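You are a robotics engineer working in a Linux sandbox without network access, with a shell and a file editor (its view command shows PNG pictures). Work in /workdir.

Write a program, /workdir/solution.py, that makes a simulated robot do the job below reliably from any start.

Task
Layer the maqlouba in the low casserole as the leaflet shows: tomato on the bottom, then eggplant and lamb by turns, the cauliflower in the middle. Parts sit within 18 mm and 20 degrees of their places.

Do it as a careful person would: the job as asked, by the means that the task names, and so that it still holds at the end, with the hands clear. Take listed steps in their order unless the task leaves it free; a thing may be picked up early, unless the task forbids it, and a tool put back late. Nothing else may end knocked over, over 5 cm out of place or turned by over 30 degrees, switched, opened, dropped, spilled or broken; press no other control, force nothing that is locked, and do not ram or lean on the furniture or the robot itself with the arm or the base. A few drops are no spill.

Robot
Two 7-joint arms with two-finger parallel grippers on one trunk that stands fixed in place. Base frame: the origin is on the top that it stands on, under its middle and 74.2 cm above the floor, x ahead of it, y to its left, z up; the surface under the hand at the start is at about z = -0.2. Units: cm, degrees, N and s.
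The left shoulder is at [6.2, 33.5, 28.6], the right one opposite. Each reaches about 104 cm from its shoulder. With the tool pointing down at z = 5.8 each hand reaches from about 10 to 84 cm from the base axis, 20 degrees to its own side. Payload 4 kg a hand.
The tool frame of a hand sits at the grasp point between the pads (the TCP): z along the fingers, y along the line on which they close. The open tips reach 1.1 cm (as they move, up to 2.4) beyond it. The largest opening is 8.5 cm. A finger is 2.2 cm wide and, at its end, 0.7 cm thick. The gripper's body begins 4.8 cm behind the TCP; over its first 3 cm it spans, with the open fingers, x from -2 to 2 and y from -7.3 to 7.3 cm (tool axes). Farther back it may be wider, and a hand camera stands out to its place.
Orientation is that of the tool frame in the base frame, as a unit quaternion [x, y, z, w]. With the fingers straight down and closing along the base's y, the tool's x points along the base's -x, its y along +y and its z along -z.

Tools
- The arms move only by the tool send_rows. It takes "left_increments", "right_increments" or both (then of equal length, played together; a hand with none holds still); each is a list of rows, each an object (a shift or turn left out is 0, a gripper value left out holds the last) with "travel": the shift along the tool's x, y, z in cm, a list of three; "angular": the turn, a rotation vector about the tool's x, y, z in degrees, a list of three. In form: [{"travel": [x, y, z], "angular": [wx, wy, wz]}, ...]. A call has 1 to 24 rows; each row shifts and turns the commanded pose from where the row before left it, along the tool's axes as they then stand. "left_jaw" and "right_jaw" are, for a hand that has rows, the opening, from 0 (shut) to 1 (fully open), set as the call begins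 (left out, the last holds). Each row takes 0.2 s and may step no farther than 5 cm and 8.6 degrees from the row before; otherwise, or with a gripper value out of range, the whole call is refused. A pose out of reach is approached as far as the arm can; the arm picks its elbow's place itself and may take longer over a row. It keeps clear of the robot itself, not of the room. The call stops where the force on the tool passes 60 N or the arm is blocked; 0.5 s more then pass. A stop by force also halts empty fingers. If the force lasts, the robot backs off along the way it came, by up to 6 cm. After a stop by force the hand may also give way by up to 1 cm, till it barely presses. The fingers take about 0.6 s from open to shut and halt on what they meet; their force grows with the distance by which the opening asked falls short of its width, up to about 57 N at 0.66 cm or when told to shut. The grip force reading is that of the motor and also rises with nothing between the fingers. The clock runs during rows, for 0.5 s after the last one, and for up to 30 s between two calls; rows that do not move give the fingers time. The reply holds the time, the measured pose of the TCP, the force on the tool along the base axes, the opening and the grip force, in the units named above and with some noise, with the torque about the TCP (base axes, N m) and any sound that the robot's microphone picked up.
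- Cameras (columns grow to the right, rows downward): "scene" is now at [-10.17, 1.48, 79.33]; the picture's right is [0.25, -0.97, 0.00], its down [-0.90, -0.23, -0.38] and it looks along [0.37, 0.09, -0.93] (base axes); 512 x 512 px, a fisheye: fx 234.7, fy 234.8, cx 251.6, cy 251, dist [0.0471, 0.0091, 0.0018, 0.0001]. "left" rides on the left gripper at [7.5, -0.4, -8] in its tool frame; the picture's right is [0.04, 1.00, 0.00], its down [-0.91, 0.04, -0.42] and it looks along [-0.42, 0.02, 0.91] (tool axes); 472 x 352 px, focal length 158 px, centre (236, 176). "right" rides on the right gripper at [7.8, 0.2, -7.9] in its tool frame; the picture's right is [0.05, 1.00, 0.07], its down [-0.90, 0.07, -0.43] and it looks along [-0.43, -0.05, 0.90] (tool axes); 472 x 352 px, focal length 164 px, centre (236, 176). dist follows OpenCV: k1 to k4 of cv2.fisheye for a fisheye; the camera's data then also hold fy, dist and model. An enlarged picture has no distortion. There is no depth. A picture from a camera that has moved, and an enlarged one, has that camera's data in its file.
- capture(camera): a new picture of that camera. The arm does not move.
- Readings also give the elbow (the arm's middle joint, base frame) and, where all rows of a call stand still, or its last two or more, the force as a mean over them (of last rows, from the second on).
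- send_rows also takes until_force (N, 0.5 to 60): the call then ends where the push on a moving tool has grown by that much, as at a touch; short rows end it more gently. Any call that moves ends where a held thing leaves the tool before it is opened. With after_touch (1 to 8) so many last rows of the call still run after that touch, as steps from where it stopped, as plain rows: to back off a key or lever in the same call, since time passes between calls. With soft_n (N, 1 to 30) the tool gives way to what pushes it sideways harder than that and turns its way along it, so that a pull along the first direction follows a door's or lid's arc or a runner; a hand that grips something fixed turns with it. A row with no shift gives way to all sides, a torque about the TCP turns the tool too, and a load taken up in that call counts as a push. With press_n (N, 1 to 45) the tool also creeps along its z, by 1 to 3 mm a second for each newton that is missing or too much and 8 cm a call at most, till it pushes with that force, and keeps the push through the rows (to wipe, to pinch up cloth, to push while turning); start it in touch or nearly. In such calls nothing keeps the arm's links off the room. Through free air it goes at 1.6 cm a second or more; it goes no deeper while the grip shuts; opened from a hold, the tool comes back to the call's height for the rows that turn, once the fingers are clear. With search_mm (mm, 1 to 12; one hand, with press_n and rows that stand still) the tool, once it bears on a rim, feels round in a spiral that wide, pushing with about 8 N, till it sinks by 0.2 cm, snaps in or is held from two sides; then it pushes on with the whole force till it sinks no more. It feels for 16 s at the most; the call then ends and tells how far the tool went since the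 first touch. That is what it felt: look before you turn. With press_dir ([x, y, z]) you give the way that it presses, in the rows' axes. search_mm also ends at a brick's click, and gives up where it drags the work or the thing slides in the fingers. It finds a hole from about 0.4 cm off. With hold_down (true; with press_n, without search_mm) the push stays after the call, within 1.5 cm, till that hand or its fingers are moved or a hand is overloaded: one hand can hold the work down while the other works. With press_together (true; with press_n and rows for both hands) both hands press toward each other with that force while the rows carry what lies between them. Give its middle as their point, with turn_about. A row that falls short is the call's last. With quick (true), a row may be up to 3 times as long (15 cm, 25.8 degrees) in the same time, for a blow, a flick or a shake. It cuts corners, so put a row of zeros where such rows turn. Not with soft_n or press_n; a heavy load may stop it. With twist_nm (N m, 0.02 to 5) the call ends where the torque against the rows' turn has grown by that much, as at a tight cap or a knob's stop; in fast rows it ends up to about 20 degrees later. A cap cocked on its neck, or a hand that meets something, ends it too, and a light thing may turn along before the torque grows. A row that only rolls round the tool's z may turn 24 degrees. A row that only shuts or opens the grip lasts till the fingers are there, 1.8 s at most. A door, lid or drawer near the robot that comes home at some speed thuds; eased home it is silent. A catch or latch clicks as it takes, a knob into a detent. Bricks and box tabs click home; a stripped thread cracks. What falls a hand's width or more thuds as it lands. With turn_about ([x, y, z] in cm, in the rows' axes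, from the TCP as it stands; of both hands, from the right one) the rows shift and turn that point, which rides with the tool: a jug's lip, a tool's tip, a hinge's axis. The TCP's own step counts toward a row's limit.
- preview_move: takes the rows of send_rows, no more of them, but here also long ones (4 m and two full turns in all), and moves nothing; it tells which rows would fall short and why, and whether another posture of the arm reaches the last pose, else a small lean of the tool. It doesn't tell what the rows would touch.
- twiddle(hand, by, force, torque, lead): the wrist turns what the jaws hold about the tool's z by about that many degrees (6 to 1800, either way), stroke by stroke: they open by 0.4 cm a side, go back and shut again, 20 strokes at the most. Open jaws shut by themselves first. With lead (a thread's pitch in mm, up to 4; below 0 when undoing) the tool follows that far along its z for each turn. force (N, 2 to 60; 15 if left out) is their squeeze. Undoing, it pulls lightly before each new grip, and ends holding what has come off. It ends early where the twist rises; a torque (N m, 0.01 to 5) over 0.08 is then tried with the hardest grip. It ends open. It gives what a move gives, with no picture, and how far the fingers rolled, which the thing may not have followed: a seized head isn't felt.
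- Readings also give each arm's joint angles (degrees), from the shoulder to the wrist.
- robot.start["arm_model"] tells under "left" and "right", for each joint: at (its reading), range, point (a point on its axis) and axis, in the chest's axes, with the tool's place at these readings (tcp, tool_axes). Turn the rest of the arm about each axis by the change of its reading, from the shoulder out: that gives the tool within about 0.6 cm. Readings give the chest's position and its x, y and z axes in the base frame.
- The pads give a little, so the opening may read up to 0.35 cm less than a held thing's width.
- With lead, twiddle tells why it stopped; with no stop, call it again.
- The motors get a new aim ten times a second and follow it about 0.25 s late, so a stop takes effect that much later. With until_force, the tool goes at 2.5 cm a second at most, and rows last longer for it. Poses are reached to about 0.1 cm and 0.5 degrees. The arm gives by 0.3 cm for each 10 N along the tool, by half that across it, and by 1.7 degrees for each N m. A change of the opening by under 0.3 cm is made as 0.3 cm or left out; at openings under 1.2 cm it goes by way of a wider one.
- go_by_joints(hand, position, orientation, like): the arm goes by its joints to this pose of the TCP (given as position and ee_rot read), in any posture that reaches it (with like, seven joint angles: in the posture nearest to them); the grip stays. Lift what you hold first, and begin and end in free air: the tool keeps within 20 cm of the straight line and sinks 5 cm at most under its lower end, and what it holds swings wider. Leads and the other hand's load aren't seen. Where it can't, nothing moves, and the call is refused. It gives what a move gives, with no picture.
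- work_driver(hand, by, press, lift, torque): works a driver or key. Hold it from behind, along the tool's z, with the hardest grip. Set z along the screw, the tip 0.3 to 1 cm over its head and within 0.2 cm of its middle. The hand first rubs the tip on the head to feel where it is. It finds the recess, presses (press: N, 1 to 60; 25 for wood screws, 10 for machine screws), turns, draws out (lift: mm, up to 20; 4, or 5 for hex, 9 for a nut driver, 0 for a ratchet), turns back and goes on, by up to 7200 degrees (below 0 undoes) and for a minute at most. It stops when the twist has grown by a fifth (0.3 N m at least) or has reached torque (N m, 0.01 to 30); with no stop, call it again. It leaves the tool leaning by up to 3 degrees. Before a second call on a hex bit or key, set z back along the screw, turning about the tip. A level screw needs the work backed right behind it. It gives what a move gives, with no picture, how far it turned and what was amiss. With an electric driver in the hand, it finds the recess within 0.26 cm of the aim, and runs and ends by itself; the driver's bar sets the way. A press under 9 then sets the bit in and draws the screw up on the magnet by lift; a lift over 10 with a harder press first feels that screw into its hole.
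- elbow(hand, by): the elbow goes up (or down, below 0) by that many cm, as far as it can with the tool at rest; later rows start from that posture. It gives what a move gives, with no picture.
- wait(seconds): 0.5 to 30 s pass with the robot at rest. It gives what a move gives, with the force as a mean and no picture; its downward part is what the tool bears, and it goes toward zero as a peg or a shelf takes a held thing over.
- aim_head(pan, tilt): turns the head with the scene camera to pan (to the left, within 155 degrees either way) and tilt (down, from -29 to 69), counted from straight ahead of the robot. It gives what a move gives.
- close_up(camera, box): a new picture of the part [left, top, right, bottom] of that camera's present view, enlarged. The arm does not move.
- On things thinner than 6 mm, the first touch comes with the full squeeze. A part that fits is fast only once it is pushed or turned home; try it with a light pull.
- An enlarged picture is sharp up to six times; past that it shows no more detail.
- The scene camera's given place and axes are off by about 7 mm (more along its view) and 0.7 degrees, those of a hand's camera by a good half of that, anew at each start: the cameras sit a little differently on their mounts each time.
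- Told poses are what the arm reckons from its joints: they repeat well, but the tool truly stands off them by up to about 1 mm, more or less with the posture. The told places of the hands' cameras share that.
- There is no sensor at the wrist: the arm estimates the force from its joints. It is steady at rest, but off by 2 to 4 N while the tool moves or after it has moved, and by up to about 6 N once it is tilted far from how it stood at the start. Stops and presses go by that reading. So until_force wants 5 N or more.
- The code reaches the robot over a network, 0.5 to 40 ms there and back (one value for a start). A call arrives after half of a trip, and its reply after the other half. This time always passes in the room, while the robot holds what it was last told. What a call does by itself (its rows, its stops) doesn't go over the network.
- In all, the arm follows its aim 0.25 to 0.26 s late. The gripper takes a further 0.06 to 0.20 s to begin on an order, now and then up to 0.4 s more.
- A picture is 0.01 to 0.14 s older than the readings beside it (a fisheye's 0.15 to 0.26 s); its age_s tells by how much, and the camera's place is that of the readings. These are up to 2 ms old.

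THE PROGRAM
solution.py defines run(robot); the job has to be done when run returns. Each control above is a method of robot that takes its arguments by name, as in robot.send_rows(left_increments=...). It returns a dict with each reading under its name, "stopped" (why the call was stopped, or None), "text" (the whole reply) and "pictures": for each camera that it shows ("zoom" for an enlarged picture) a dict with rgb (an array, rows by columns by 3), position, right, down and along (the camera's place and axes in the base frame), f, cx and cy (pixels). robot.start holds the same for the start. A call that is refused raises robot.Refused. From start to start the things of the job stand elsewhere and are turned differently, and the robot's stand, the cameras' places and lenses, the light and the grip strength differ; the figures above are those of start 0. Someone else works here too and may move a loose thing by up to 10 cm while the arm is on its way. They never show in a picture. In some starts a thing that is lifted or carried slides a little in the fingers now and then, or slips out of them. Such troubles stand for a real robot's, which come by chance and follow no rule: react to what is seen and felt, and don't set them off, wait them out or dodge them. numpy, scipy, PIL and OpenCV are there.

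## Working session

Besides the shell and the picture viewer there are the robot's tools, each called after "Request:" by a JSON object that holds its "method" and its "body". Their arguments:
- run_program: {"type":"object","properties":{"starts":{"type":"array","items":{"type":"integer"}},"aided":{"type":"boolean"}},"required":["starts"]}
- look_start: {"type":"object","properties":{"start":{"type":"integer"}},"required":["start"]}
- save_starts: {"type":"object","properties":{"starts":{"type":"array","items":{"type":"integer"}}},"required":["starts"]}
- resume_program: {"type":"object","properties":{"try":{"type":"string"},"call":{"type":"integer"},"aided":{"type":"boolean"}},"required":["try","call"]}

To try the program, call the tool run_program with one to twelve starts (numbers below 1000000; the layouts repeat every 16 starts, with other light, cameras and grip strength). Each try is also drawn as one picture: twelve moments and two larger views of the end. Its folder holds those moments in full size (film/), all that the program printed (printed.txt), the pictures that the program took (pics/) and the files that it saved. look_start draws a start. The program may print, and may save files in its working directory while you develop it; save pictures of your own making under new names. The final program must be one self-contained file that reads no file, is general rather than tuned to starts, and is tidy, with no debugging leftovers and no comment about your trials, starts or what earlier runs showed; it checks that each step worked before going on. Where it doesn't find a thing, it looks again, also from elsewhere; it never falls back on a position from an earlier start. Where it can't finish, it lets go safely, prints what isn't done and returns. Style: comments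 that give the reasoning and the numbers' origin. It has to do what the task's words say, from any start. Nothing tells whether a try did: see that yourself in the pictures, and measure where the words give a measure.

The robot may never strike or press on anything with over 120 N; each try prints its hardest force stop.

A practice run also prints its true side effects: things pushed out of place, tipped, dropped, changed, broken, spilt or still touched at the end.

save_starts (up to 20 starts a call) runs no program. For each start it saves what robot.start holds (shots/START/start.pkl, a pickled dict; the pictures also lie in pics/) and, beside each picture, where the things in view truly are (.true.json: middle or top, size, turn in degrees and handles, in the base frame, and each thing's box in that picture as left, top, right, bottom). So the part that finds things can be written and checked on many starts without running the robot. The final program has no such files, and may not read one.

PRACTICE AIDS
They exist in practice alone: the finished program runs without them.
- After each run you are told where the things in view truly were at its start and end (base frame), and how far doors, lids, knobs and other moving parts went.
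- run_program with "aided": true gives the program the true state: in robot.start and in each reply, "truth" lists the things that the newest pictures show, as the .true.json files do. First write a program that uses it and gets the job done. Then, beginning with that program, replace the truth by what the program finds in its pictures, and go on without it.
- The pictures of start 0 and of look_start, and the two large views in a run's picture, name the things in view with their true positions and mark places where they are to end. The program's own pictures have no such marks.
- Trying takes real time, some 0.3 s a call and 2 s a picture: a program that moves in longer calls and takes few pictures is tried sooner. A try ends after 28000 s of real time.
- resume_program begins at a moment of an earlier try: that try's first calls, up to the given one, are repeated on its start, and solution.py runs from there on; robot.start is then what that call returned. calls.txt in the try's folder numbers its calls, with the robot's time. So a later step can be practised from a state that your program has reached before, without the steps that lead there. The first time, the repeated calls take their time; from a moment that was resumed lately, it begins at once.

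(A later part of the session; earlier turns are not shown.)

```bash
cd /workdir && python dev/sum.py 052 '*' 40; tail -45 runs/052_start154/log.txt | cut -c1-230
```

```text
== 052_start149
436s in lay_down>travel fly right 47
436s ~stopped in row 7 (right hand): the held thing left the tool.
436s hand d[0.31 0.17 0.53] r[-0. -1. 0.] toma [ 19.6 -17.71 11.67] t11 s0.64 err [ 0. -0.01 0.17] T10 w-0.39 F1.3
707s grasp c7.23 w4.9 o6.7 lean8 dir-42 held[-0. -0. 1.02] j[14. 26. 65.]
707s release c13.67 [37.13 25.84 4.28] lean69 j[ 21. 98. 153.]
707s release c13.96 [37.33 25.95 4.12] lean68 j[ 21. 99. 154.]
707s touched, left 1.61 [ 2.9 -3.7 5.1]
707s in lay_down left 87
707s ~the lamb met something on its way down.
707s release c15.52 [37.34 25.84 3.76] lean67 j[ 21. 97. 154.]
707s touched, left 1.86 [ 2.8 -3. 4.7]
707s in lay_down left 90
707s ~the lamb met something on its way down.
707s release c17.41 [37.33 25.88 3.77] lean66 j[ 21. 96. 154.]
707s touched, left 1.76 [ 2.7 -2.1 5.8]
707s in lay_down left 93
707s ~the lamb met something on its way down.
707s release c19.70 [37.27 25.89 3.78] lean66 j[ 21. 96. 154.]
707s touched, left 1.69 [ 3. -3.2 5.1]
707s in lay_down left 96
707s ~the lamb met something on its way down.
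707s release c22.28 [37.31 25.81 3.78] lean66 j[ 20. 96. 154.]
707s touched, left 1.65 [ 2.3 -3.1 4.4]
707s in lay_down left 99
707s ~the lamb met something on its way down.
707s release c14.05 [38.81 33.42 3.39] lean66 j[ 43. 75. 156.]
707s release c13.80 [38.82 33.46 3.37] lean66 j[ 44. 75. 156.]
947s hand d[ 0.07 -0.01 0. ] r[-0. 0. 0.] caul [34.72 -4.91 12.51] t0 s0.32 err [0.32 0.29 0.41] T1 w-0.10 F1.0
947s hand d[-0.09 0.03 0. ] r[-0. 0. -0.] caul [34.65 -5.06 5.04] t0 s0.32 err [0.35 0.14 0.44] T1 w-0.10 F1.2
29 lines; ez [0.01 0.31]   review 2 t0.2/47 t0.2/23 t0.3/37 t0.2/30 t0.4/31 e0.4/76 e0.3/68 e0.2/64 l0.3/54 l0.6/49 l0.2/46 t0.2/23 c0.4/61 t0.2/23  
== 052_start152
169s SPIKE? [(5.36, 0.0)]
267s SPIKE? [(5.17, 0.8)]
267s in pick right 25
267s ~stopped in row 1 (right hand): the held thing left the tool.
322s SPIKE? [(5.4, 0.9)]
322s in pick right 33
322s ~stopped in row 1 (right hand): the held thing left the tool.
603s hand d[0.16 0.01 0.02] r[-1. 2. 0.] lamb [50.91 21.57 11.97] t2 s0.28 err [ 0.11 -0.13 0.27] T13 w-0.12 F1.7
603s hand d[ 0.35 -0.05 0.04] r[2. 1. 0.] lamb [38.61 -8.73 11.99] t2 s0.37 err [ 0.11 -0.03 0.09] T13 w-0.12 F1.3
603s hand d[-0.2 0.14 -0.02] r[1. 1. 2.] lamb [38.19 -9.12 4.83] t2 s0.33 err [-0.01 -0.12 0.03] T12 w-0.12 F1.7
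657s hand d[-0.44 -0.08 0.07] r[ 1. -1. -0.] lamb [29.7 33.66 12.14] t1 s0.14 err [ 0. 0.26 11.04] T0 w-0.19 F0.1
657s in lay_down left 84
657s ~the lamb isn't in the fingers.
716s hand d[-0.43 -0.08 0.01] r[ 1. -0. -0.] lamb [29.72 33.72 12.18] t1 s0.17 err [-0.08 0.32 11.08] T0 w-0.17 F0.1
716s in lay_down left 88
716s ~the lamb isn't in the fingers.
772s in pick left 91
772s ~stopped in row 3 (left hand): the held thing left the tool.
772s hand d[-0.14 0.07 0.09] r[ 1. -1. -0.] lamb [29.89 33.14 11.99] t1 s0.11 err [ 0.19 -0.26 10.89] T0 w-0.23 F0.0
772s in lay_down left 93
772s ~the lamb isn't in the fingers.
833s in pick left 96
833s ~stopped in row 3 (left hand): the held thing left the tool.
833s hand d[-0.24 0.08 0.02] r[ 2. -0. 0.] lamb [29.76 33.48 12.1 ] t1 s0.18 err [ 0.06 -0.02 11. ] T0 w-0.26 F0.0
833s in lay_down left 98
833s ~the lamb isn't in the fingers.
987s review 2 lamb [39.41 0.81 3.31] t0 s0.45 err [-0.19 -0.39 0.51] T0
27 lines; ez [0.01 0.21]   review 2 t0.2/58 t0.2/22 t0.2/22 t0.2/29 t0.2/25 e0.1/63 e0.2/65 e0.3/56 l0.3/52 l0.2/57 t0.2/25 l0.6/44 c0.1/60 t0.2/25  
== 052_start154
410s grasp c5.44 w5.0 o6.8 lean23 dir51 held[0.85 0. 1.88] j[-18. 43. 140.]
410s hand d[-0.2 -0.09 -0.03] r[-0. 1. 0.] toma [ 38.47 -23.27 11.25] t11 s0.59 err [ 0.67 -0.17 0.35] T10 w-0.27 F1.0
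410s hand d[-0. -0.05 -0. ] r[-0. -0. 0.] toma [ 38.61 -23.33 3.26] t10 s0.60 err [ 0.71 -0.23 0.36] T9 w-0.27 F1.6
510s hand d[-0.47 -0.42 0.48] r[ 0. -3. 0.] eggp [ 69.45 -30.81 10.97] t3 s0.49 err [-0.15 -0.41 -0.43] T0 w-0.06 F1.2
510s hand d[ 0.27 -0.08 -0.54] r[-0. 2. 0.] eggp [ 49.99 -19.61 11.5 ] t2 s0.62 err [-0.01 0.09 0.1 ] T3 w-0.06 F1.7
551s hand d[ 0.69 -0.16 -0.29] r[ 0. -1. -0.] eggp [ 44.55 -28.2 11.2 ] t1 s0.71 err [-0.05 0.1 0.1 ] T1 w-0.06 F1.9
551s hand d[ 0.7 -0.2 -0.29] r[ 0. -1. -0.] eggp [ 44.51 -28.22 3.98] t1 s0.76 err [-0.09 0.08 0.08] T1 w-0.06 F1.4
654s hand d[ 0.69 0.14 -0.03] r[-1. 1. -0.] lamb [ 39.98 -25.12 11.46] t1 s0.46 err [-0.02 -0.02 0.06] T2 w-0.10 F1.9
711s hand d[0.32 0.46 0.59] r[-0. 44. 14.] lamb [ 49.18 -25.41 10.6 ] t44 s0.47 err [ 0.28 -0.01 -0.6 ] T1 w-0.10 F2.0
711s release c7.36 [21.78 -3.21 4.66] lean50 j[47. 59. -3.]
711s hand d[-0.16 -0.32 -0.01] r[ 0. -1. -1.] lamb [20.25 -2.2 11.41] t9 s0.32 err [ 0.25 0.1 -0.39] T35 w-0.10 F2.3
711s release c6.40 [21.75 -3.51 4.51] lean49 j[46. 58. -4.]
711s hand d[-0.16 0.06 0.06] r[ 0. -1. -1.] lamb [20.08 -2.52 4.94] t9 s0.30 err [ 0.18 0.18 -0.26] T34 w-0.10 F1.7
757s hand d[ 0.37 -0.08 0.13] r[-1. 1. 1.] lamb [ 49.5 -24.99 11.36] t1 s0.22 err [ 0.4 -0.39 -0.04] T0 w-0.10 F1.4
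757s hand d[ 0.37 -0.09 0.11] r[-1. 1. 1.] lamb [ 49.49 -24.99 4.71] t1 s0.25 err [ 0.39 -0.39 0.01] T0 w-0.10 F1.9
809s hand d[ 0.59 -0.11 0. ] r[ 0. -0. 0.] caul [ 44.48 -22.45 11.75] t0 s0.26 err [0.08 0.15 0.15] T0 w-0.10 F1.6
809s hand d[ 1.66 0.03 -0. ] r[0. 0. 0.] caul [ 44.14 -21.43 5.11] t0 s0.27 err [-0.16 1.27 0.31] T1 w-0.10 F2.0
809s in lay_down right 107
809s ~the cauliflower has slid in the fingers.
809s hand d[ 1.15 0.02 -0. ] r[-0. -0. 0.] caul [ 43.64 -20.4 12.04] t0 s0.22 err [-0.66 2.3 0.34] T0 w-0.10 F1.7
809s release c4.50 [ 43.65 -23.48 4.98] lean13 j[-3. 48. 8.]
809s hand d[ 0.12 -0.06 0. ] r[0. 0. 0.] caul [ 44.93 -22.81 11.31] t20 s0.07 err [ 1.93 0.69 -0.29] T20 w-0.10 F1.4
809s release c4.18 [ 43.65 -23.48 4.98] lean13 j[-3. 48. 8.]
809s hand d[-1.89 0.01 0. ] r[-0. -0. -0.] caul [ 43.21 -23.75 5.7 ] t20 s0.23 err [ 0.21 -0.15 0.1 ] T20 w-0.10 F1.2
809s review 2 c1.9/63!
809s review 3 c1.9/63!
809s grasp None
809s in pick right 114
809s ~no grasp of the cauliflower has room.
809s grasp None
809s in pick right 115
809s ~no grasp of the cauliflower has room.
809s grasp None
809s in pick right 116
809s ~no grasp of the cauliflower has room.
809s grasp None
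809s in pick right 117
809s ~no grasp of the cauliflower has room.
809s grasp None
809s in pick left 118
66 lines; ez [0.02 0.14]   review 3 t0.2/40 t0.1/31 t0.1/28 t0.2/37 t0.4/32 t1.0/28 e0.2/65 e0.2/57 e0.6/62 l0.1/43 l0.3/42 l0.9/46 c1.9/63! t0.2/23  
== 052_start156
204s hand d[ 0.07 -0.04 -0. ] r[-0. 2. 0.] toma [ 56.84 -27.47 11.99] t2 s0.75 err [-0.06 0.03 -0.01] T0 w-0.17 F0.2
605s hand d[ 0.48 -0.17 -0.09] r[ 0. -1. -0.] lamb [26.79 29.62 11.06] t1 s0.12 err [ 0.49 -0.38 8.46] T0 w-0.13 F0.0
605s in lay_down left 75
605s ~the lamb isn't in the fingers.
834s grasp c5.34 w3.8 o5.6 lean22 dir-89 held[ 0.56 -0. 2.55] j[ 4. 36. -3.]
834s hand d[-0.61 0.37 0.56] r[ 1. 1. 14.] lamb [35.99 -3.72 10.78] t5 s0.38 err [ 0.59 -0.02 0.08] T2 w-0.10 F2.9
834s release c6.59 [35.03 25.05 5.6 ] lean25 j[ 31. 41. -14.]
834s release c5.87 [35.44 25.4 5.51] lean24 j[ 18. 49. -20.]
926s hand d[0.07 0.43 0.47] r[-2. -1. 1.] lamb [35.06 -3.94 11.74] t2 s0.42 err [ 0.36 -0.04 -0.26] T2 w-0.10 F2.6
998s hand d[-0.25 -0.04 0. ] r[ 0. -0. 0.] caul [15.05 32.82 12.52] t0 s0.14 err [-0.25 -0.48 0.02] T0 w-0.10 F2.6
998s release c3.75 [31.98 -0.14 4.96] lean18 j[ 4. 59. -9.]
11 lines; ez [-0.12  0.16]   review 2 t0.4/47 t0.2/26 t0.5/32 t0.6/31 e0.3/66 e0.4/58 e0.2/70 l0.2/53 l0.4/51 t0.3/23 l0.6/45 t0.4/25 c0.6/62 t0.3/49  
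  hand d[-1.89  0.01  0.  ] r[-0. -0. -0.] caul [ 43.21 -23.75   5.7 ] t20 s0.23 ledge err [ 0.21 -0.15  0.1 ] T20 w-0.10 F1.2
  review 2 t0.2/45 t0.1/33 t0.1/26 t0.2/39 t0.4/32 t0.9/33 e0.2/66 e0.2/57 e0.6/61 l0.1/45 l0.3/46 l0.9/50 c1.9/63! t0.2/23  | toma [ 41.65 -28.39   1.02] t1 s0.23 err [0.05 0.01 0.22] T0
  locate_pot False Pot(rim=array([ 44.85, -22.92,   7.53]), scale=np.float64(0.8988032264397521), far_handle=np.float64(31.75))
  review 3 t0.2/40 t0.1/31 t0.1/28 t0.2/37 t0.4/32 t1.0/28 e0.2/65 e0.2/57 e0.6/62 l0.1/43 l0.3/42 l0.9/46 c1.9/63! t0.2/23  | toma [ 41.65 -28.39   1.02] t1 s0.23 err [0.05 0.01 0.22] T0
  grasp None
   in  pick right 114
Trying again: no grasp of the cauliflower has room.
  grasp None
   in  pick right 115
Trying again: no grasp of the cauliflower has room.
  grasp None
   in  pick right 116
Trying again: no grasp of the cauliflower has room.
  grasp None
   in  pick right 117
Trying again: no grasp of the cauliflower has room.
  grasp None
   in  pick left 118
Trying again: no grasp of the cauliflower has room.
  grasp None
   in  pick left 119
Trying again: no grasp of the cauliflower has room.
  grasp None
   in  pick right 120
Trying again: no grasp of the cauliflower has room.
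  grasp None
   in  pick right 121
Trying again: no grasp of the cauliflower has room.
  grasp None
   in  pick left 122
Trying again: no grasp of the cauliflower has room.
  grasp None
   in  pick left 123
Trying again: no grasp of the cauliflower has room.
  grasp None
   in  pick right 124
Trying again: no grasp of the cauliflower has room.
  grasp None
   in  pick right 125
Trying again: no grasp of the cauliflower has room.
  grasp None
   in  pick left 126
Trying again: no grasp of the cauliflower has room.
Not done: step 6 of the leaflet lacks a piece of cauliflower.
cpu {'__init__': 4, 'take_stock': 2, 'calibrate': 4, 'refine': 17, 'inspect': 16, 'plan_release': 6, 'plan_grasp': 11, 'find_in_hand': 9, 'recognise': 20} 73 real 753
```

```bash
cd /workdir && n=$(grep -n "inspect left lamb" runs/052_start152/log.txt | head -1 | cut -d: -f1); tail -n +$n runs/052_start152/log.txt | grep -v "release\|near\|review" | cut -c1-140 | head -110
```

```text
603s inspect left lamb [50.78 21.49  1.16] 2 -> lamb [50.78 21.48  1.19] t0 s0.60 ledge err [ 0.08 -0.12  0.09] T0
  grasp c1.83 w3.9 o5.7 lean15 dir-54 held[-0.   -0.    1.66] j[35. 23. 91.]
  jaws 3.80 -> 3.84 F0.3 [ 0.3 -0.5  1.9]
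  jaws 3.76 -> 3.84 F0.0 [ 0.1 -0.7  1.8]
  jaws 3.71 -> 3.79 F1.4 [ 0.8 -0.9  1.7]
  jaws 3.68 -> 3.79 F2.2 [ 0.9 -0.8  1.7]
  hand d[0.16 0.01 0.02] r[-1.  2.  0.] lamb [50.91 21.57 11.97] t2 s0.28 ledge err [ 0.11 -0.13  0.27] T13 w-0.12 F1.7
  hand d[ 0.35 -0.05  0.04] r[2. 1. 0.] lamb [38.61 -8.73 11.99] t2 s0.37 ledge err [ 0.11 -0.03  0.09] T13 w-0.12 F1.3
  hand d[-0.2   0.14 -0.02] r[1. 1. 2.] lamb [38.19 -9.12  4.83] t2 s0.33 ledge err [-0.01 -0.12  0.03] T12 w-0.12 F1.7
657s inspect left lamb [32.22 34.18  1.67] 2 -> lamb [29.79 33.22  1.23] t0 s0.49 ledge err [0.09 0.02 0.13] T0
  grasp c1.99 w4.8 o6.6 lean22 dir-158 held[0.   0.   1.64] j[ 33.  30. -14.]
  jaws 4.77 -> 4.84 F0.0 [ 0.1 -0.1  2.2]
  jaws 4.72 -> 4.72 F0.0 [-0.2  0.   2.2]
  jaws 4.67 -> 4.68 F0.2 [0.3 0.  2.2]
  jaws 4.61 -> 4.68 F0.4 [0.  0.1 2.4]
  jaws 4.58 -> 4.63 F0.9 [-1.  -0.1  2.6]
  jaws 4.55 -> 4.61 F1.5 [-1.1 -0.4  2.2]
  hand d[-0.44 -0.08  0.07] r[ 1. -1. -0.] lamb [29.7  33.66 12.14] t1 s0.14 ledge err [ 0.    0.26 11.04] T0 w-0.19 F0.1
   in  lay_down left 84
Trying again: the lamb isn't in the fingers.
716s inspect left lamb [29.79 33.22  1.67] 4 -> lamb [29.8  33.33  1.14] t0 s0.52 ledge err [ 0.1  -0.07  0.04] T0
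  grasp c1.99 w4.8 o6.6 lean23 dir-157 held[0.   0.   1.64] j[ 33.  30. -14.]
  jaws 4.77 -> 4.80 F0.0 [0.  2.2 2.6]
  jaws 4.72 -> 4.72 F0.2 [-0.1  2.1  2.5]
  jaws 4.67 -> 4.72 F0.1 [-0.1  2.2  2.5]
  jaws 4.61 -> 4.68 F0.7 [1.2 1.9 2.9]
  jaws 4.58 -> 4.63 F2.2 [0.9 2.  3. ]
  hand d[-0.43 -0.08  0.01] r[ 1. -0. -0.] lamb [29.72 33.72 12.18] t1 s0.17 ledge err [-0.08  0.32 11.08] T0 w-0.17 F0.1
   in  lay_down left 88
Trying again: the lamb isn't in the fingers.
772s inspect left lamb [29.8  33.33  1.67] 4 -> lamb [29.81 33.35  1.16] t0 s0.51 ledge err [ 0.01 -0.05  0.06] T0
  grasp c1.99 w4.8 o6.6 lean22 dir-156 held[0.   0.   1.64] j[ 32.  31. -14.]
  jaws 4.77 -> 4.84 F0.1 [0.2 2.6 2.5]
  jaws 4.72 -> 4.72 F0.0 [-0.1  2.4  2.6]
  jaws 4.67 -> 4.72 F0.1 [0.1 2.5 2.5]
  jaws 4.61 -> 4.63 F0.5 [-0.2  2.7  2.8]
  jaws 4.56 -> 4.61 F1.3 [0.  2.4 2.9]
  jaws 4.53 -> 4.61 F1.7 [0.1 2.7 3. ]
  jaws 4.50 -> 4.61 F2.3 [-0.1  2.7  2.9]
   STOP stopped in row 3 (left hand): the held thing left the tool; the comman [(4.48, 0.2)]
   in  pick left 91
Trying again: stopped in row 3 (left hand): the held thing left the tool; the commanded pose is now the measured one.
  hand d[-0.14  0.07  0.09] r[ 1. -1. -0.] lamb [29.89 33.14 11.99] t1 s0.11 ledge err [ 0.19 -0.26 10.89] T0 w-0.23 F0.0
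   in  lay_down left 93
Trying again: the lamb isn't in the fingers.
833s inspect left lamb [30.02 33.01  1.67] 4 -> lamb [29.81 33.36  1.18] t0 s0.54 ledge err [ 0.11 -0.04  0.08] T0
  grasp c1.99 w4.8 o6.6 lean23 dir-156 held[0.   0.   1.64] j[ 32.  31. -14.]
  jaws 4.77 -> 4.80 F0.0 [-1.3  0.8  0.9]
  jaws 4.72 -> 4.76 F1.5 [-1.4  0.9  0.9]
  jaws 4.68 -> 4.76 F0.9 [-1.4  0.9  1.2]
  jaws 4.65 -> 4.76 F1.8 [-1.4  1.   0.9]
  jaws 4.62 -> 4.72 F2.0 [-1.3  0.9  1. ]
  jaws 4.59 -> 4.72 F2.1 [-1.6  0.9  0.8]
  jaws 4.55 -> 4.72 F2.8 [-1.6  0.9  1.2]
   STOP stopped in row 3 (left hand): the held thing left the tool; the comman [(4.56, 0.1)]
   in  pick left 96
Trying again: stopped in row 3 (left hand): the held thing left the tool; the commanded pose is now the measured one.
  hand d[-0.24  0.08  0.02] r[ 2. -0.  0.] lamb [29.76 33.48 12.1 ] t1 s0.18 ledge err [ 0.06 -0.02 11.  ] T0 w-0.26 F0.0
   in  lay_down left 98
Trying again: the lamb isn't in the fingers.
897s inspect left lamb [29.93 33.3   1.67] 4 -> lamb [29.72 33.43  1.14] t0 s0.55 ledge err [ 0.02 -0.07  0.04] T0
  grasp c1.99 w4.8 o6.6 lean23 dir-156 held[0.   0.   1.64] j[ 33.  30. -14.]
  jaws 4.77 -> 4.84 F0.1 [0.5 0.7 1.9]
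  jaws 4.72 -> 4.76 F1.0 [0.4 0.8 2.1]
  jaws 4.68 -> 4.72 F1.7 [0.3 0.8 2.2]
  jaws 4.65 -> 4.72 F2.1 [0.5 0.8 2.1]
  jaws 4.62 -> 4.72 F2.6 [0.6 0.7 2. ]
  jaws 4.59 -> 4.72 F2.6 [0.4 0.7 1.9]
  jaws 4.55 -> 4.72 F2.8 [0.4 1.3 2.6]
  jaws 4.52 -> 4.68 F4.8 [0.6 1.  2.3]
  hand d[-0.01 -0.01  0.01] r[-1. -0. -1.] lamb [29.73 33.44 12.02] t0 s0.63 ledge err [ 0.03 -0.06  0.02] T0 w-0.10 F5.3
  hand d[-0.05 -0.08  0.06] r[ 1.  1. -1.] lamb [30.   -3.21 11.98] t2 s0.49 ledge err [-0.1  -0.01  0.08] T1 w-0.10 F4.9
  hand d[ 0.05 -0.02 -0.03] r[ 0. -0.  0.] lamb [29.88 -3.13  4.86] t0 s0.21 ledge err [-0.12 -0.03  0.06] T1 w-0.10 F4.8
987s inspect left lamb [17.13 22.41  1.67] 4 -> lamb [16.84 22.69  1.11] t0 s0.49 err [ 0.04 -0.11  0.01] T0
  grasp c1.27 w3.9 o5.7 lean30 dir-88 held[ 0.22 -0.    1.77] j[-20.  33.   2.]
  jaws 3.80 -> 3.84 F0.3 [-1.2  0.4  2.2]
  jaws 3.76 -> 3.84 F1.1 [-1.2  0.3  2. ]
  jaws 3.73 -> 3.79 F1.9 [-1.3  0.3  2.1]
  hand d[ 0.07  0.14 -0.02] r[-1.  1.  1.] lamb [16.92 22.55 11.89] t1 s0.43 err [ 0.12 -0.15 -0.01] T1 w-0.10 F1.4
  hand d[ 0.19 -0.08  0.15] r[ 0.  6. -1.] lamb [39.41  0.96 11.61] t16 s0.36 err [ 0.11 -0.24  0.11] T16 w-0.12 F0.8
  hand d[ 0.07  0.1  -0.07] r[ 2.  2. -0.] lamb [39.45  1.07  5.42] t22 s0.49 err [ 0.15 -0.33  0.12] T20 w-0.12 F0.9
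1037s inspect left caul [24.11 15.13  1.67] 2 -> caul [23.89 14.96  2.45] t0 s0.48 ledge err [-0.11 -0.14  0.05] T0
  grasp c0.25 w4.3 o6.1 lean15 dir-80 held[ 0.   -0.    1.28] j[-22.  28.  22.]
  jaws 4.21 -> 4.33 F1.3 [ 0.  -1.6  3. ]
  jaws 4.18 -> 4.28 F2.2 [-0.1 -1.5  3.2]
  hand d[-0.04 -0.03  0.  ] r[0. 0. 0.] caul [23.85 14.99 12.32] t0 s0.28 ledge err [-0.15 -0.11 -0.08] T0 w-0.10 F1.7
  hand d[ 0.05 -0.02  0.  ] r[ 0. -0. -0.] caul [35.98 -3.67 12.31] t0 s0.23 ledge err [-0.02  0.03  0.01] T0 w-0.10 F1.1
  hand d[-0.11  0.05 -0.  ] r[ 0. -0.  0.] caul [35.85 -3.78  4.95] t0 s0.29 ledge err [-0.15 -0.08 -0.05] T0 w-0.10 F1.9
```

```bash
cd /workdir && cat src/f_plan.py
```

```text
# --------------------------------------------------------------------------------------------
# Planning: what is to be moved next, how to grip it and how to lay it down
# --------------------------------------------------------------------------------------------
# About three times each kind's weight, and far under the 7 N that dent soft food.
GRIP_FORCES = {'tomato': 1.0, 'eggplant': 1.0, 'lamb': 1.5, 'cauliflower': 1.2}
FIRMEST_GRIP = 3.5      # the last resort with slick pads; beyond it the jaws drive on by themselves
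# How far each kind yields to the jaws under one to two newtons.
GIVES = {'tomato': 0.3, 'eggplant': 0.13, 'lamb': 0.13, 'cauliflower': 0.13}
LIFT = 4.0          # the last stretch to a piece, and the first away with it
DETOUR = 5.0        # the cost of putting a piece down outside to grip it anew


@dataclass
class Grasp:
    cost: float
    position: np.ndarray
    axes: np.ndarray
    near: np.ndarray        # the position from which the fingers go down beside the piece
    width: float
    opening: float
    held: Piece             # the piece in the tool frame


@dataclass
class Release:
    cost: float
    position: np.ndarray
    axes: np.ndarray


def in_place(piece, place):
    """The task allows 1.8 cm and 20 degrees; the rest of that is left for errors of measurement.
    Slices are alike on both faces, and only the lamb has a length. A chunk with one end off its
    tomato lies 0.6 cm too low, and a floret on its round side stands 0.8 cm too high."""
    turned = np.abs(wrap(angle_between(piece.axes.T, place.axes.T), 180))
    tilt = turned[2] if piece.kind in SLICE_PROFILES else piece.tilt
    off = piece.centre - place.centre
    return (piece.kind == place.kind and not piece.fallen and tilt < 15 and norm(off) < 1.25
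            and (piece.kind != 'lamb' or turned[0] < 15 and off[2] > -0.35)
            and (piece.kind != 'cauliflower' or off[2] < 0.5))


def overlap(a, b):
    return level_distance(a.centre, b.centre) < (a.size[1] + b.size[1]) / 2


def lies_on(upper, lower):
    return upper.centre[2] > lower.centre[2] + 0.4 and overlap(upper, lower)


def open_places(world):
    return [(step, place) for step, place in world.pot.places()
            if not any(in_place(piece, place) for piece in world.inside)]


def next_places(world):
    """The open places of the leaflet's first unfinished step."""
    places = open_places(world)
    return [place for step, place in places if step == places[0][0]]


def strays(pieces, pot):
    places = pot.places()
    return [piece for piece in pieces if not any(in_place(piece, place) for _, place in places)]


def in_the_way(world):
    """The topmost piece in the casserole that is out of place or lies on one that is, or None."""
    return max((piece for stray in strays(world.inside, world.pot) for piece in world.inside
                if piece is stray or lies_on(piece, stray)),
               key=lambda piece: piece.centre[2], default=None)


def detours(world, arm, held, source):
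    """The ways to put a piece down on a clearing: how it would lie, its spins and their costs.

    One regrip turns a piece by at most a quarter, and less from a cramped spot, so it may have
    to rest on another face first. It has to do so where the hand can lean far to both sides.
    """
    spins = np.arange(0, 360, 30)
    spin, lean = grid(spins, (-40, 25))     # the wrist allows more with the camera underneath
    axes = turn_about(UP, spin + 90) @ FINGERS_DOWN @ turn_about(CLOSING, lean)
    clearings = []
    for point in world.clearings:
        cost = world.cost(arm, point + 2.2 * UP - 1.1 * axes[..., 2], axes, 6.5, target=source)
        either_way_round = cost.reshape(2, -1, 2).sum(axis=2).min(axis=0, initial=20)
        clearings.append((point, 3 * effort(arm, point), np.tile(either_way_round, 2)))
    clearings.sort(key=lambda each: each[1] + each[2].min())
    rests = {'lamb': LAMB_RESTS, 'cauliflower': ((0, 0, 0), (135, 0, 0))}
    for tip, (point, awkward, cramped) in product(rests.get(held.kind, ((0, 0, 0),)),
                                                  clearings[:4]):
        lying = replace(held, axes=turn(tip))
        cramped = any(tip) * np.roll(cramped, 3 if tip[1] else 0)       # jaws along the hinge
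        yield (replace(lying, centre=point + lying.reach(-UP) * UP), spins,
               DETOUR * (1 + (norm(tip) / 60) ** 2) + awkward + cramped)


def plan_release(world, arm, held, width, source=None, limit=BLOCKED):
    """The cheapest pose at which to let go of a piece, if one costs less than `limit`: over one
    of the next places that is free, or else over a clearing. `source` is where the piece lies
    now, if it hasn't been taken yet."""
    spins = np.arange(0, 360, 180 if held.kind == 'lamb' else 15)
    others = [piece for piece in strays(world.inside, world.pot) if piece is not source]
    targets = [(place, spins, 0 * spins) for place in next_places(world)
               if place.kind == held.kind and not held.fallen
               and not any(overlap(place, other) for other in others)]
    if limit > DETOUR:
        targets += detours(world, arm, held, source)
    best = Release(limit, None, None)
    for target, spins, detour in targets:
        if detour.min() >= best.cost:
            continue
        # A piece may be let go a little tilted or off its place if that gives the hand room; over
        # a clearing, a little high. The floret has to be righted in one go, which takes more of
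        # both: it falls on its cut face from tilts of up to 48 degrees.
        leeway, offsets = 20, around(0.6, 0.3)[:, None] * target.axes[:, 1]
        if detour.any():
            leeway, highest = (40, 3.0) if held.kind == 'cauliflower' else (20, 1.2)
            offsets = np.linspace(0 * UP, highest * UP, 4)
        which, slack, offset = grid(range(len(spins)), around(leeway, 10.0), range(len(offsets)))
        axes = (turn_about(UP, spins[which]) @ target.axes @ held.axes.T
                @ turn_about(CLOSING, slack))
        # The piece ends on the surface, unless the pads would touch that first.
        down = -axes[:, 2]
        pads = tip_reach(width) * down[:, 2] + np.abs(down[:, :2]) @ [PAD_HALF_WIDTH, width / 2]
        height = (target.centre[2] - target.reach(-UP)
                  + np.maximum(down @ held.centre + held.reach(down), pads + 0.1))
        position = at_height(target.centre - axes @ held.centre, height) + offsets[offset]
        cost = (detour[which] + leeway / 7 * (slack / leeway) ** 2 + (1 - down[:, 2])
                + (norm(offsets[offset]) / 0.6) ** 1.5
                + world.cost(arm, position, axes, width + 0.6, held, source)
                + world.strain(arm, at_height(position, world.travel_height(arm)), axes) / 2
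                + world.distrust(arm, position, axes))
        if source is None:      # of nearly equal poses, the nearest
            cost += (level_distance(position, arm.position) / 60
                     + norm(turn_vector(arm.axes.T @ axes)) / 300)
        i = np.argmin(cost)
        if cost[i] < best.cost:
            best = Release(cost[i], position[i], axes[i])
    return best


def grasps(world, arm, piece, skew):
    """For each way of holding a piece, the grasp with most room. Where the direction of the jaws
    matters, `skew` turns them from the best one; 45 is the farthest."""
    standing = np.argmax(np.abs(piece.axes[2])) if piece.kind == 'lamb' else 2
    upward = piece.axes[:, standing] * np.sign(piece.axes[2, standing])
    height = piece.size[standing]
    # `ways` are the lines on which the jaws may close, with the piece's width along them; `gaps`
    # say how high over its underside the pads end, with the cost of holding it less deeply.
    if piece.kind == 'lamb':
        sides = (turn_about(upward, skew) @ piece.axes).T
        widths = np.maximum(piece.size, piece.reach(sides) + piece.reach(-sides))
        ways = [(sign * sides[[i]], widths[i])
                for i in range(3) if i != standing for sign in (1, -1)]
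        upward = UP if standing != 2 and angle_between(upward, UP) < 14 else upward
        gaps = ((0.7, 0), (1.6, 1.3))
    elif piece.kind == 'cauliflower' and piece.tilt > 90:
        # It is righted about the line on which the jaws close, as the hand leans farthest so.
        hinge = heading(bearing(np.cross(UP, upward)) + 2 * skew)
        ways, upward = [(sign * hinge[None], piece.size[0]) for sign in (1, -1)], UP
        gaps = ((0.7, 0), (1.3, 1.3))
    else:
        ways = [] if skew else [(heading(np.arange(0.0, 360, 10)) @ piece.axes.T, piece.size[0])]
        gaps = ((0.45 if piece.kind == 'cauliflower' else 0.2, 0),)
    # Which face is up can't be told well on a chunk that leans steeply or a floret that is hemmed
    # in, so these count as fallen until they have been put down on a clearing.
    taken = replace(piece, fallen=(piece.kind == 'lamb' and angle_between(upward, UP) > 25
                                   or piece.kind == 'cauliflower' and piece in world.inside))
    for (closing, width), (gap, shallow), tilt in product(ways, gaps, around(52.5, 7.5)):
        across = unit(np.cross(upward, closing))
        closing = np.cross(across, upward)
        axes = (np.stack([across, closing, np.cross(across, closing)], axis=-1)
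                @ turn([0, tilt, 0]))
        # A tilted pad stands on a corner. Its cross-section at the height of the grip is centred
        # on the piece.
        rise, slope = max(height / 2 - gap, 0.6), np.radians(abs(tilt) + 1e-6)
        middle = min(rise / np.tan(2 * slope),
                     PAD_HALF_WIDTH / np.cos(slope) - rise * np.tan(slope))
        side = 1 if tilt >= 0 else -1
        position = (piece.centre + (gap - height / 2) * upward
                    + side * (PAD_HALF_WIDTH * axes[..., 0] - middle * across)
                    - tip_reach(width - 0.15) * axes[..., 2])
        near = position + LIFT * unit(UP - closing[:, 2:] * closing)
        above = at_height(under_open_sky(near), world.travel_height(arm))
        # A chunk's ends are lumpy and taper; pads that cover only part of them roll or slide off.
        loose = shallow + (tilt / 30) ** 2
        by_ends = width > 1.1 * piece.size[1]
        common = (loose + by_ends * min(0.3 + 2 * loose, 2.6) + 6 * closing[:, 2] ** 2
                  + world.cost(arm, above, axes, width + 1.8, target=piece) / 2
                  + world.distrust(arm, position, axes))
        options = []
        for opening, narrow in ((width + 1.8, 0), (width + 0.9, 0.6)):
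            cost = common + narrow + np.maximum(
                *(world.cost(arm, each, axes, opening, target=piece) for each in (near, position)))
            if piece.ledge is not None and gap < BOARD_THICKNESS:
                finger = np.abs(unit(piece.ledge) @ axes)[:, :2] @ [1.5, opening / 2 + 1.3]
                cost += np.clip(finger + 0.3 - norm(piece.ledge), 0, 1) * 3
            i = np.argmin(cost)
            options.append(Grasp(cost[i], position[i], axes[i], near[i], width, opening,
                                 taken.moved(-position[i] @ axes[i], axes[i].T)))
        yield min(options, key=lambda grasp: grasp.cost)


def plan_grasp(world, arm, piece):
    """The grasp for which taking the piece and laying it down cost least together, or None."""
    best, least = None, BLOCKED
    for skew in (0, 15, -15, 30, -30, 45):
        awry = np.sqrt(abs(skew))       # such a grip may turn the piece, so it is a late resort
        if awry >= least:
            break
        for grasp in sorted(grasps(world, arm, piece, skew), key=lambda each: each.cost):
            if awry + grasp.cost >= least:
                break
            release = plan_release(world, arm, grasp.held, grasp.width, piece,
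                                   least - awry - grasp.cost)
            if release.position is not None:
                best, least = grasp, awry + grasp.cost + release.cost
    return best


def effort(arm, point):
    """Roughly how awkward a point is for an arm; it works best some 42 cm from its own foot and
    over 30 cm from that of the other arm."""
    own, other = level_distance(point, arm.shoulder * [[1, 1, 1], [1, -1, 1]])
    return ((own - 42) / 25) ** 2 + (max(30 - other, 0) / 12) ** 2
```

```bash
cd /workdir && sed -n 1,75p src/c_world.py; sed -n 135,290p src/c_world.py
```

```text
# --------------------------------------------------------------------------------------------
# What is known of the table, and how much room a pose has on it
# --------------------------------------------------------------------------------------------
BLOCKED = 100.0         # costs from here on mean that a pose can't be used
PLATE_RADIUS = 7.7      # a plate juts this far from the head's mast, 8 cm over the table


@dataclass(eq=False)
class Piece:
    """A piece of food. Its axes run along its length, its width and its thickness."""
    kind: str
    scale: float
    centre: np.ndarray
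    axes: np.ndarray = field(default_factory=lambda: np.eye(3))
    measured: bool = False      # whether its pose comes from close views
    score: float = 1.0          # how well its outline was seen
    tone: np.ndarray = None     # its brightness and colour
    fallen: bool = False        # whether it has tumbled, so that it has to be laid anew
    ledge: np.ndarray = None    # the way from its middle to a board's edge, if one is near

    @property
    def size(self):
        return self.scale * np.array(SIZES[self.kind])

    @property
    def tilt(self):
        return angle_between(self.axes[:, 2], UP)

    def reach(self, directions):
        """How far it reaches from its middle along directions."""
        return self.scale * np.max(directions @ self.axes @ surface(self.kind).T, axis=-1)

    def moved(self, shift, axes):
        return replace(self, centre=shift + axes @ self.centre, axes=axes @ self.axes)

    def distance(self, points):
        local = np.abs((points - self.centre) @ self.axes)
        half = self.size / 2
        if self.kind != 'lamb':
            sideways = norm(local[..., :2]) - half[0]
        elif self.measured:
            sideways = np.max(local[..., :2] - half[:2], axis=-1)
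        else:
            sideways = norm(local[..., :2]) - 1.1 * half[0]     # its turn isn't known
        # Heights are known better than outlines, so room above counts fourfold.
        over = local[..., 2] - half[2]
        return prism_distance(sideways, np.maximum(over, 4 * over))


@dataclass
class Pot:
    rim: np.ndarray         # the middle of the rim
    scale: float
    far_handle: float       # its bearing

    @property
    def table(self):
        return self.rim[2] - POT_HEIGHT * self.scale

    @property
    def floor(self):
        return self.rim - POT_DEPTH * self.scale * UP

    def holds(self, point):
        return level_distance(point, self.rim) < RIM_RADIUS * self.scale

    def places(self):
        """The pieces as they are to lie, each with the number of its step."""
        places = []
        for step, (kind, share, bearings) in enumerate(STEPS):
            height = SIZES[kind][2] / 2 + (kind != 'tomato') * SIZES['tomato'][2]
            for outward in self.far_handle + np.array(bearings, float):
                offset = self.scale * (share * RIM_RADIUS * heading(outward) + height * UP)
                places.append((step, Piece(kind, self.scale, self.floor + offset,
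                                           turn_about(UP, outward - 90), measured=True)))
    pad = [(x, half + y, tip - back, 0) for x in (-1.1, 0, 1.1) for y in (0, 0.7)
           for back in (0, 1.2, 2.5)]
    backing = [(x, half + 1.3, tip - back, 0) for x in (-0.7, 0.7) for back in (0.6, 1.6, 2.8)]
    knuckle = [(x, half + 0.9, tip - 4.5, 0.8) for x in (-0.7, 0.7)]
    link = [ball for x in (-0.4, 0.4)
            for ball in np.linspace((x, half + 2.4, tip - 5.0, 0.7), (x, 6.1, -8.2, 0.7), 5)]
    body = [(0, 2, -6.8, 2), (0, 2, -8.6, 2.2), (2.7, 2.7, -10, 0), (-5.3, 1.6, -8.4, 0),
            (-5.3, 1.6, -12, 0), (6.3, 3, -15, 1.7)]
    side = np.array([*pad, *backing, *knuckle, *link, *body])
    wrist = [(0, 0, -z, 4.2) for z in (13, 17, 21, 25)] + [(0, 0, -arm.hand, 5.5)]
    camera = [(*(arm.mount.position - 1.7 * arm.mount.axes[:, 2]), 2.1)]
    return np.vstack([side, side * [1, -1, 1, 1], wrist, camera])


def segment_distance(points, a, b):
    share = np.clip(dot(points - a, b - a) / dot(b - a, b - a), 0, 1)
    return norm(points - a - share[..., None] * (b - a))


def plain_paths(start, goal):
    """The corners of paths between poses in polar form: the direct one, then some that keep
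    higher or nearer to the arm's foot."""
    yield [start, goal]
    for distance, height in product((np.inf, 35, 26, 19), (0, 16, 22, 33)):
        bends = np.array([start, goal])
        bends[:, 0] = np.minimum(bends[:, 0], distance)
        bends[:, 2] = max(height, start[2], goal[2])
        yield [start, *bends, goal]


def winding_paths(start, goal):
    """Paths through two poses that are scattered round and above the direct way."""
    scatter = np.random.default_rng(0).normal(size=(150, 2, 6)) * (10, 15, 8, 12, 12, 25)
    scatter[..., 2] = np.abs(scatter[..., 2])
    for offsets in scatter:
        yield [start, *(np.linspace(start, goal, 4)[1:3] + offsets), goal]


class World:
    """The things on the table as last seen, and the choice of poses and paths among them."""

    def __init__(self, arms, pot, leaflet):
        self.arms, self.pot, self.leaflet = arms, pot, leaflet
        self.outside = []       # pieces outside the casserole, sure and unsure ones
        self.inside = []        # pieces in the casserole, in their places or not
        self.clearings = []     # flat, free spots from which pieces were taken
        self.failed = []        # (arm, position, axes) of poses at which something went wrong
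        # Walls aren't looked for. The leaflet stands square to the table, and the stretch to its
        # left and right in which the arms stand or food has been seen is taken as free.
        self.free = [0.0, 0.0]
        for arm in arms:
            self.note_free(arm.shoulder)
        self.visited = [arm.shoulder for arm in arms]       # points at which hands have been

    def note_free(self, point):
        left = self.leaflet.local(point)[1]
        self.free = [min(self.free[0], left), max(self.free[1], left)]

    def note_visit(self, arm):
        self.visited += list(arm.extremes(arm.position, arm.axes))

    def known_part(self, arm, poses):
        """How many of a path's first poses go no farther to the side than hands have been."""
        been = self.leaflet.local(np.array(self.visited))[:, 1]
        for count, pose in enumerate(poses):
            left = self.leaflet.local(arm.extremes(*pose))[:, 1]
            if left.min() < been.min() - 0.5 or left.max() > been.max() + 0.5:
                return count
        return len(poses)

    def depth_in_free(self, points):
        back, left, _ = np.moveaxis(self.leaflet.local(points), -1, 0)
        return np.minimum.reduce([left - self.free[0], self.free[1] - left,
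                                  LEAFLET_DEPTH - 5 - back])

    def other(self, arm):
        return self.arms[1 - self.arms.index(arm)]

    def travel_height(self, arm):
        """The TCP's least height on the way: what hangs under it clears the rim by 2 cm."""
        return self.pot.rim[2] + (3.5 if arm.held is None else 5.5)

    def frame_distance(self, points):
        """From the robot's fixed parts: the mast, which leans back to the head, its foot and its
        plate, and the arms' columns."""
        from_mast, height = norm(points[..., :2]), points[..., 2]
        parts = [segment_distance(points, 10 * UP, np.array([-16, 0, 75])) - 2.5,
                 prism_distance(from_mast - 4.8, height - 10),
                 prism_distance(from_mast - PLATE_RADIUS, np.abs(height - 12) - 4)]
        parts += [segment_distance(points, at_height(arm.shoulder, 0), arm.shoulder)
                  - np.interp(height, (15, 24), (4.8, 7)) for arm in self.arms]
        return np.minimum.reduce(parts)

    def sight_clearance(self, point, cameras):
        """How far the lines of sight to a point pass from the big things that could hide it."""
        lines = point + np.linspace(0.03, 0.8, 25)[:, None] * (cameras - point)[..., None, :]
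        return np.minimum.reduce([self.frame_distance(lines), self.leaflet.distance(lines),
                                  self.pot.distance(lines, solid=False)]).min(axis=-1)

    @staticmethod
    def strain(arm, position, axes):
        """The cost of poses for the joints. The elbow's range lets the wrist be 24.3 to 73.5 cm
        from the shoulder; near a stop or with a straight wrist the elbow would swing out."""
        wrist, _, twist, bend, roll = arm.posture(position, axes)
        span = norm(wrist - arm.shoulder)
        return (tightness(span, 26.5, 31) + tightness(span, 72.5, 67)
                + tightness(level_distance(wrist, arm.shoulder), 14, 20)
                + 2 * tightness(np.abs(twist), 117, 60) + tightness(bend, 113, 100)
                + 0.5 * tightness(bend, 5, 15) + tightness(np.abs(roll), 160, 95))

    def cost(self, arm, position, axes, opening, held=None, target=None, passing=False):
        """The cost of each of many poses. The fingers may carry `held` (given in the tool frame);
        `target` is no obstacle. A hand that is only passing stays out of the casserole and
        farther from things."""
        total = self.strain(arm, position, axes)
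        usable = passing | (total < BLOCKED)
        position, axes = position[usable], axes[usable]
        balls = hand_balls(arm, opening)
        if held is not None:
            edge = heading(np.arange(0.0, 360, 45)) * (held.size - held.size[2]) / 2
            balls = np.vstack([balls, np.column_stack(
                [held.centre + edge @ held.axes.T, np.full(8, held.size[2] / 2)])])
        points = position[:, None] + balls[:, :3] @ np.swapaxes(axes, 1, 2)
        wrist, elbow = arm.posture(position, axes)[:2]
        forearm = np.stack([wrist + share * (elbow - wrist) for share in (0.25, 0.5)], axis=1)
        points = np.concatenate([points, forearm], axis=1)
        radii = np.append(balls[:, 3], [4.5, 4.5])
        # Only fingertips at work may go close to the leaflet, or lower than the boards' tops.
        at_work = np.append(balls[:, 2] > -2.0, [False, False]) & (not passing)
        height = points[..., 2] - self.pot.table

        def gap(distances):
            return np.min(distances - radii, axis=1)

        other = self.other(arm)
        joints = [other.position, *other.posture(other.position, other.axes)[:2], other.shoulder]
        robot = [segment_distance(points, a, b) - radius
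                 for a, b, radius in zip(joints, joints[1:], (10, 7, 7))]
        extra = 1.0 if passing else 0.0
        cost = (tightness(gap(self.pot.distance(points, passing)), 0.3 + extra, 1.3 + 2 * extra)
                + 2 * tightness(gap(self.leaflet.distance(points) + at_work), 1.2, 4.0)
                + tightness(gap(np.minimum.reduce([*robot, self.frame_distance(points)])), 1.5, 4.5)
                + tightness(gap(height + np.where(at_work, 1.0, -BOARD_THICKNESS)), 0.8, 1.1))
        for piece in self.outside + self.inside:
            near = norm(position - piece.centre) < 20
            if piece is not target and near.any() and (piece.measured or piece.score > SURE_SPOT):
                least, ample = (-0.15, 0.6) if piece.measured else (-0.5, 1.3)
                cost[near] += tightness(gap(piece.distance(points[near])),
                                        least + extra, ample + extra)
        # A wall may stand a hand's width beyond the outermost piece, and a sill or shelf may
        # jut from it, so the wrist should rather not lean out.
        room = gap(self.depth_in_free(points) + np.interp(height, (12, 18), (5, 1)))
        total[usable] += cost + 10 * tightness(room, -8, 0)
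        return total

    def distrust(self, arm, position, axes):
```

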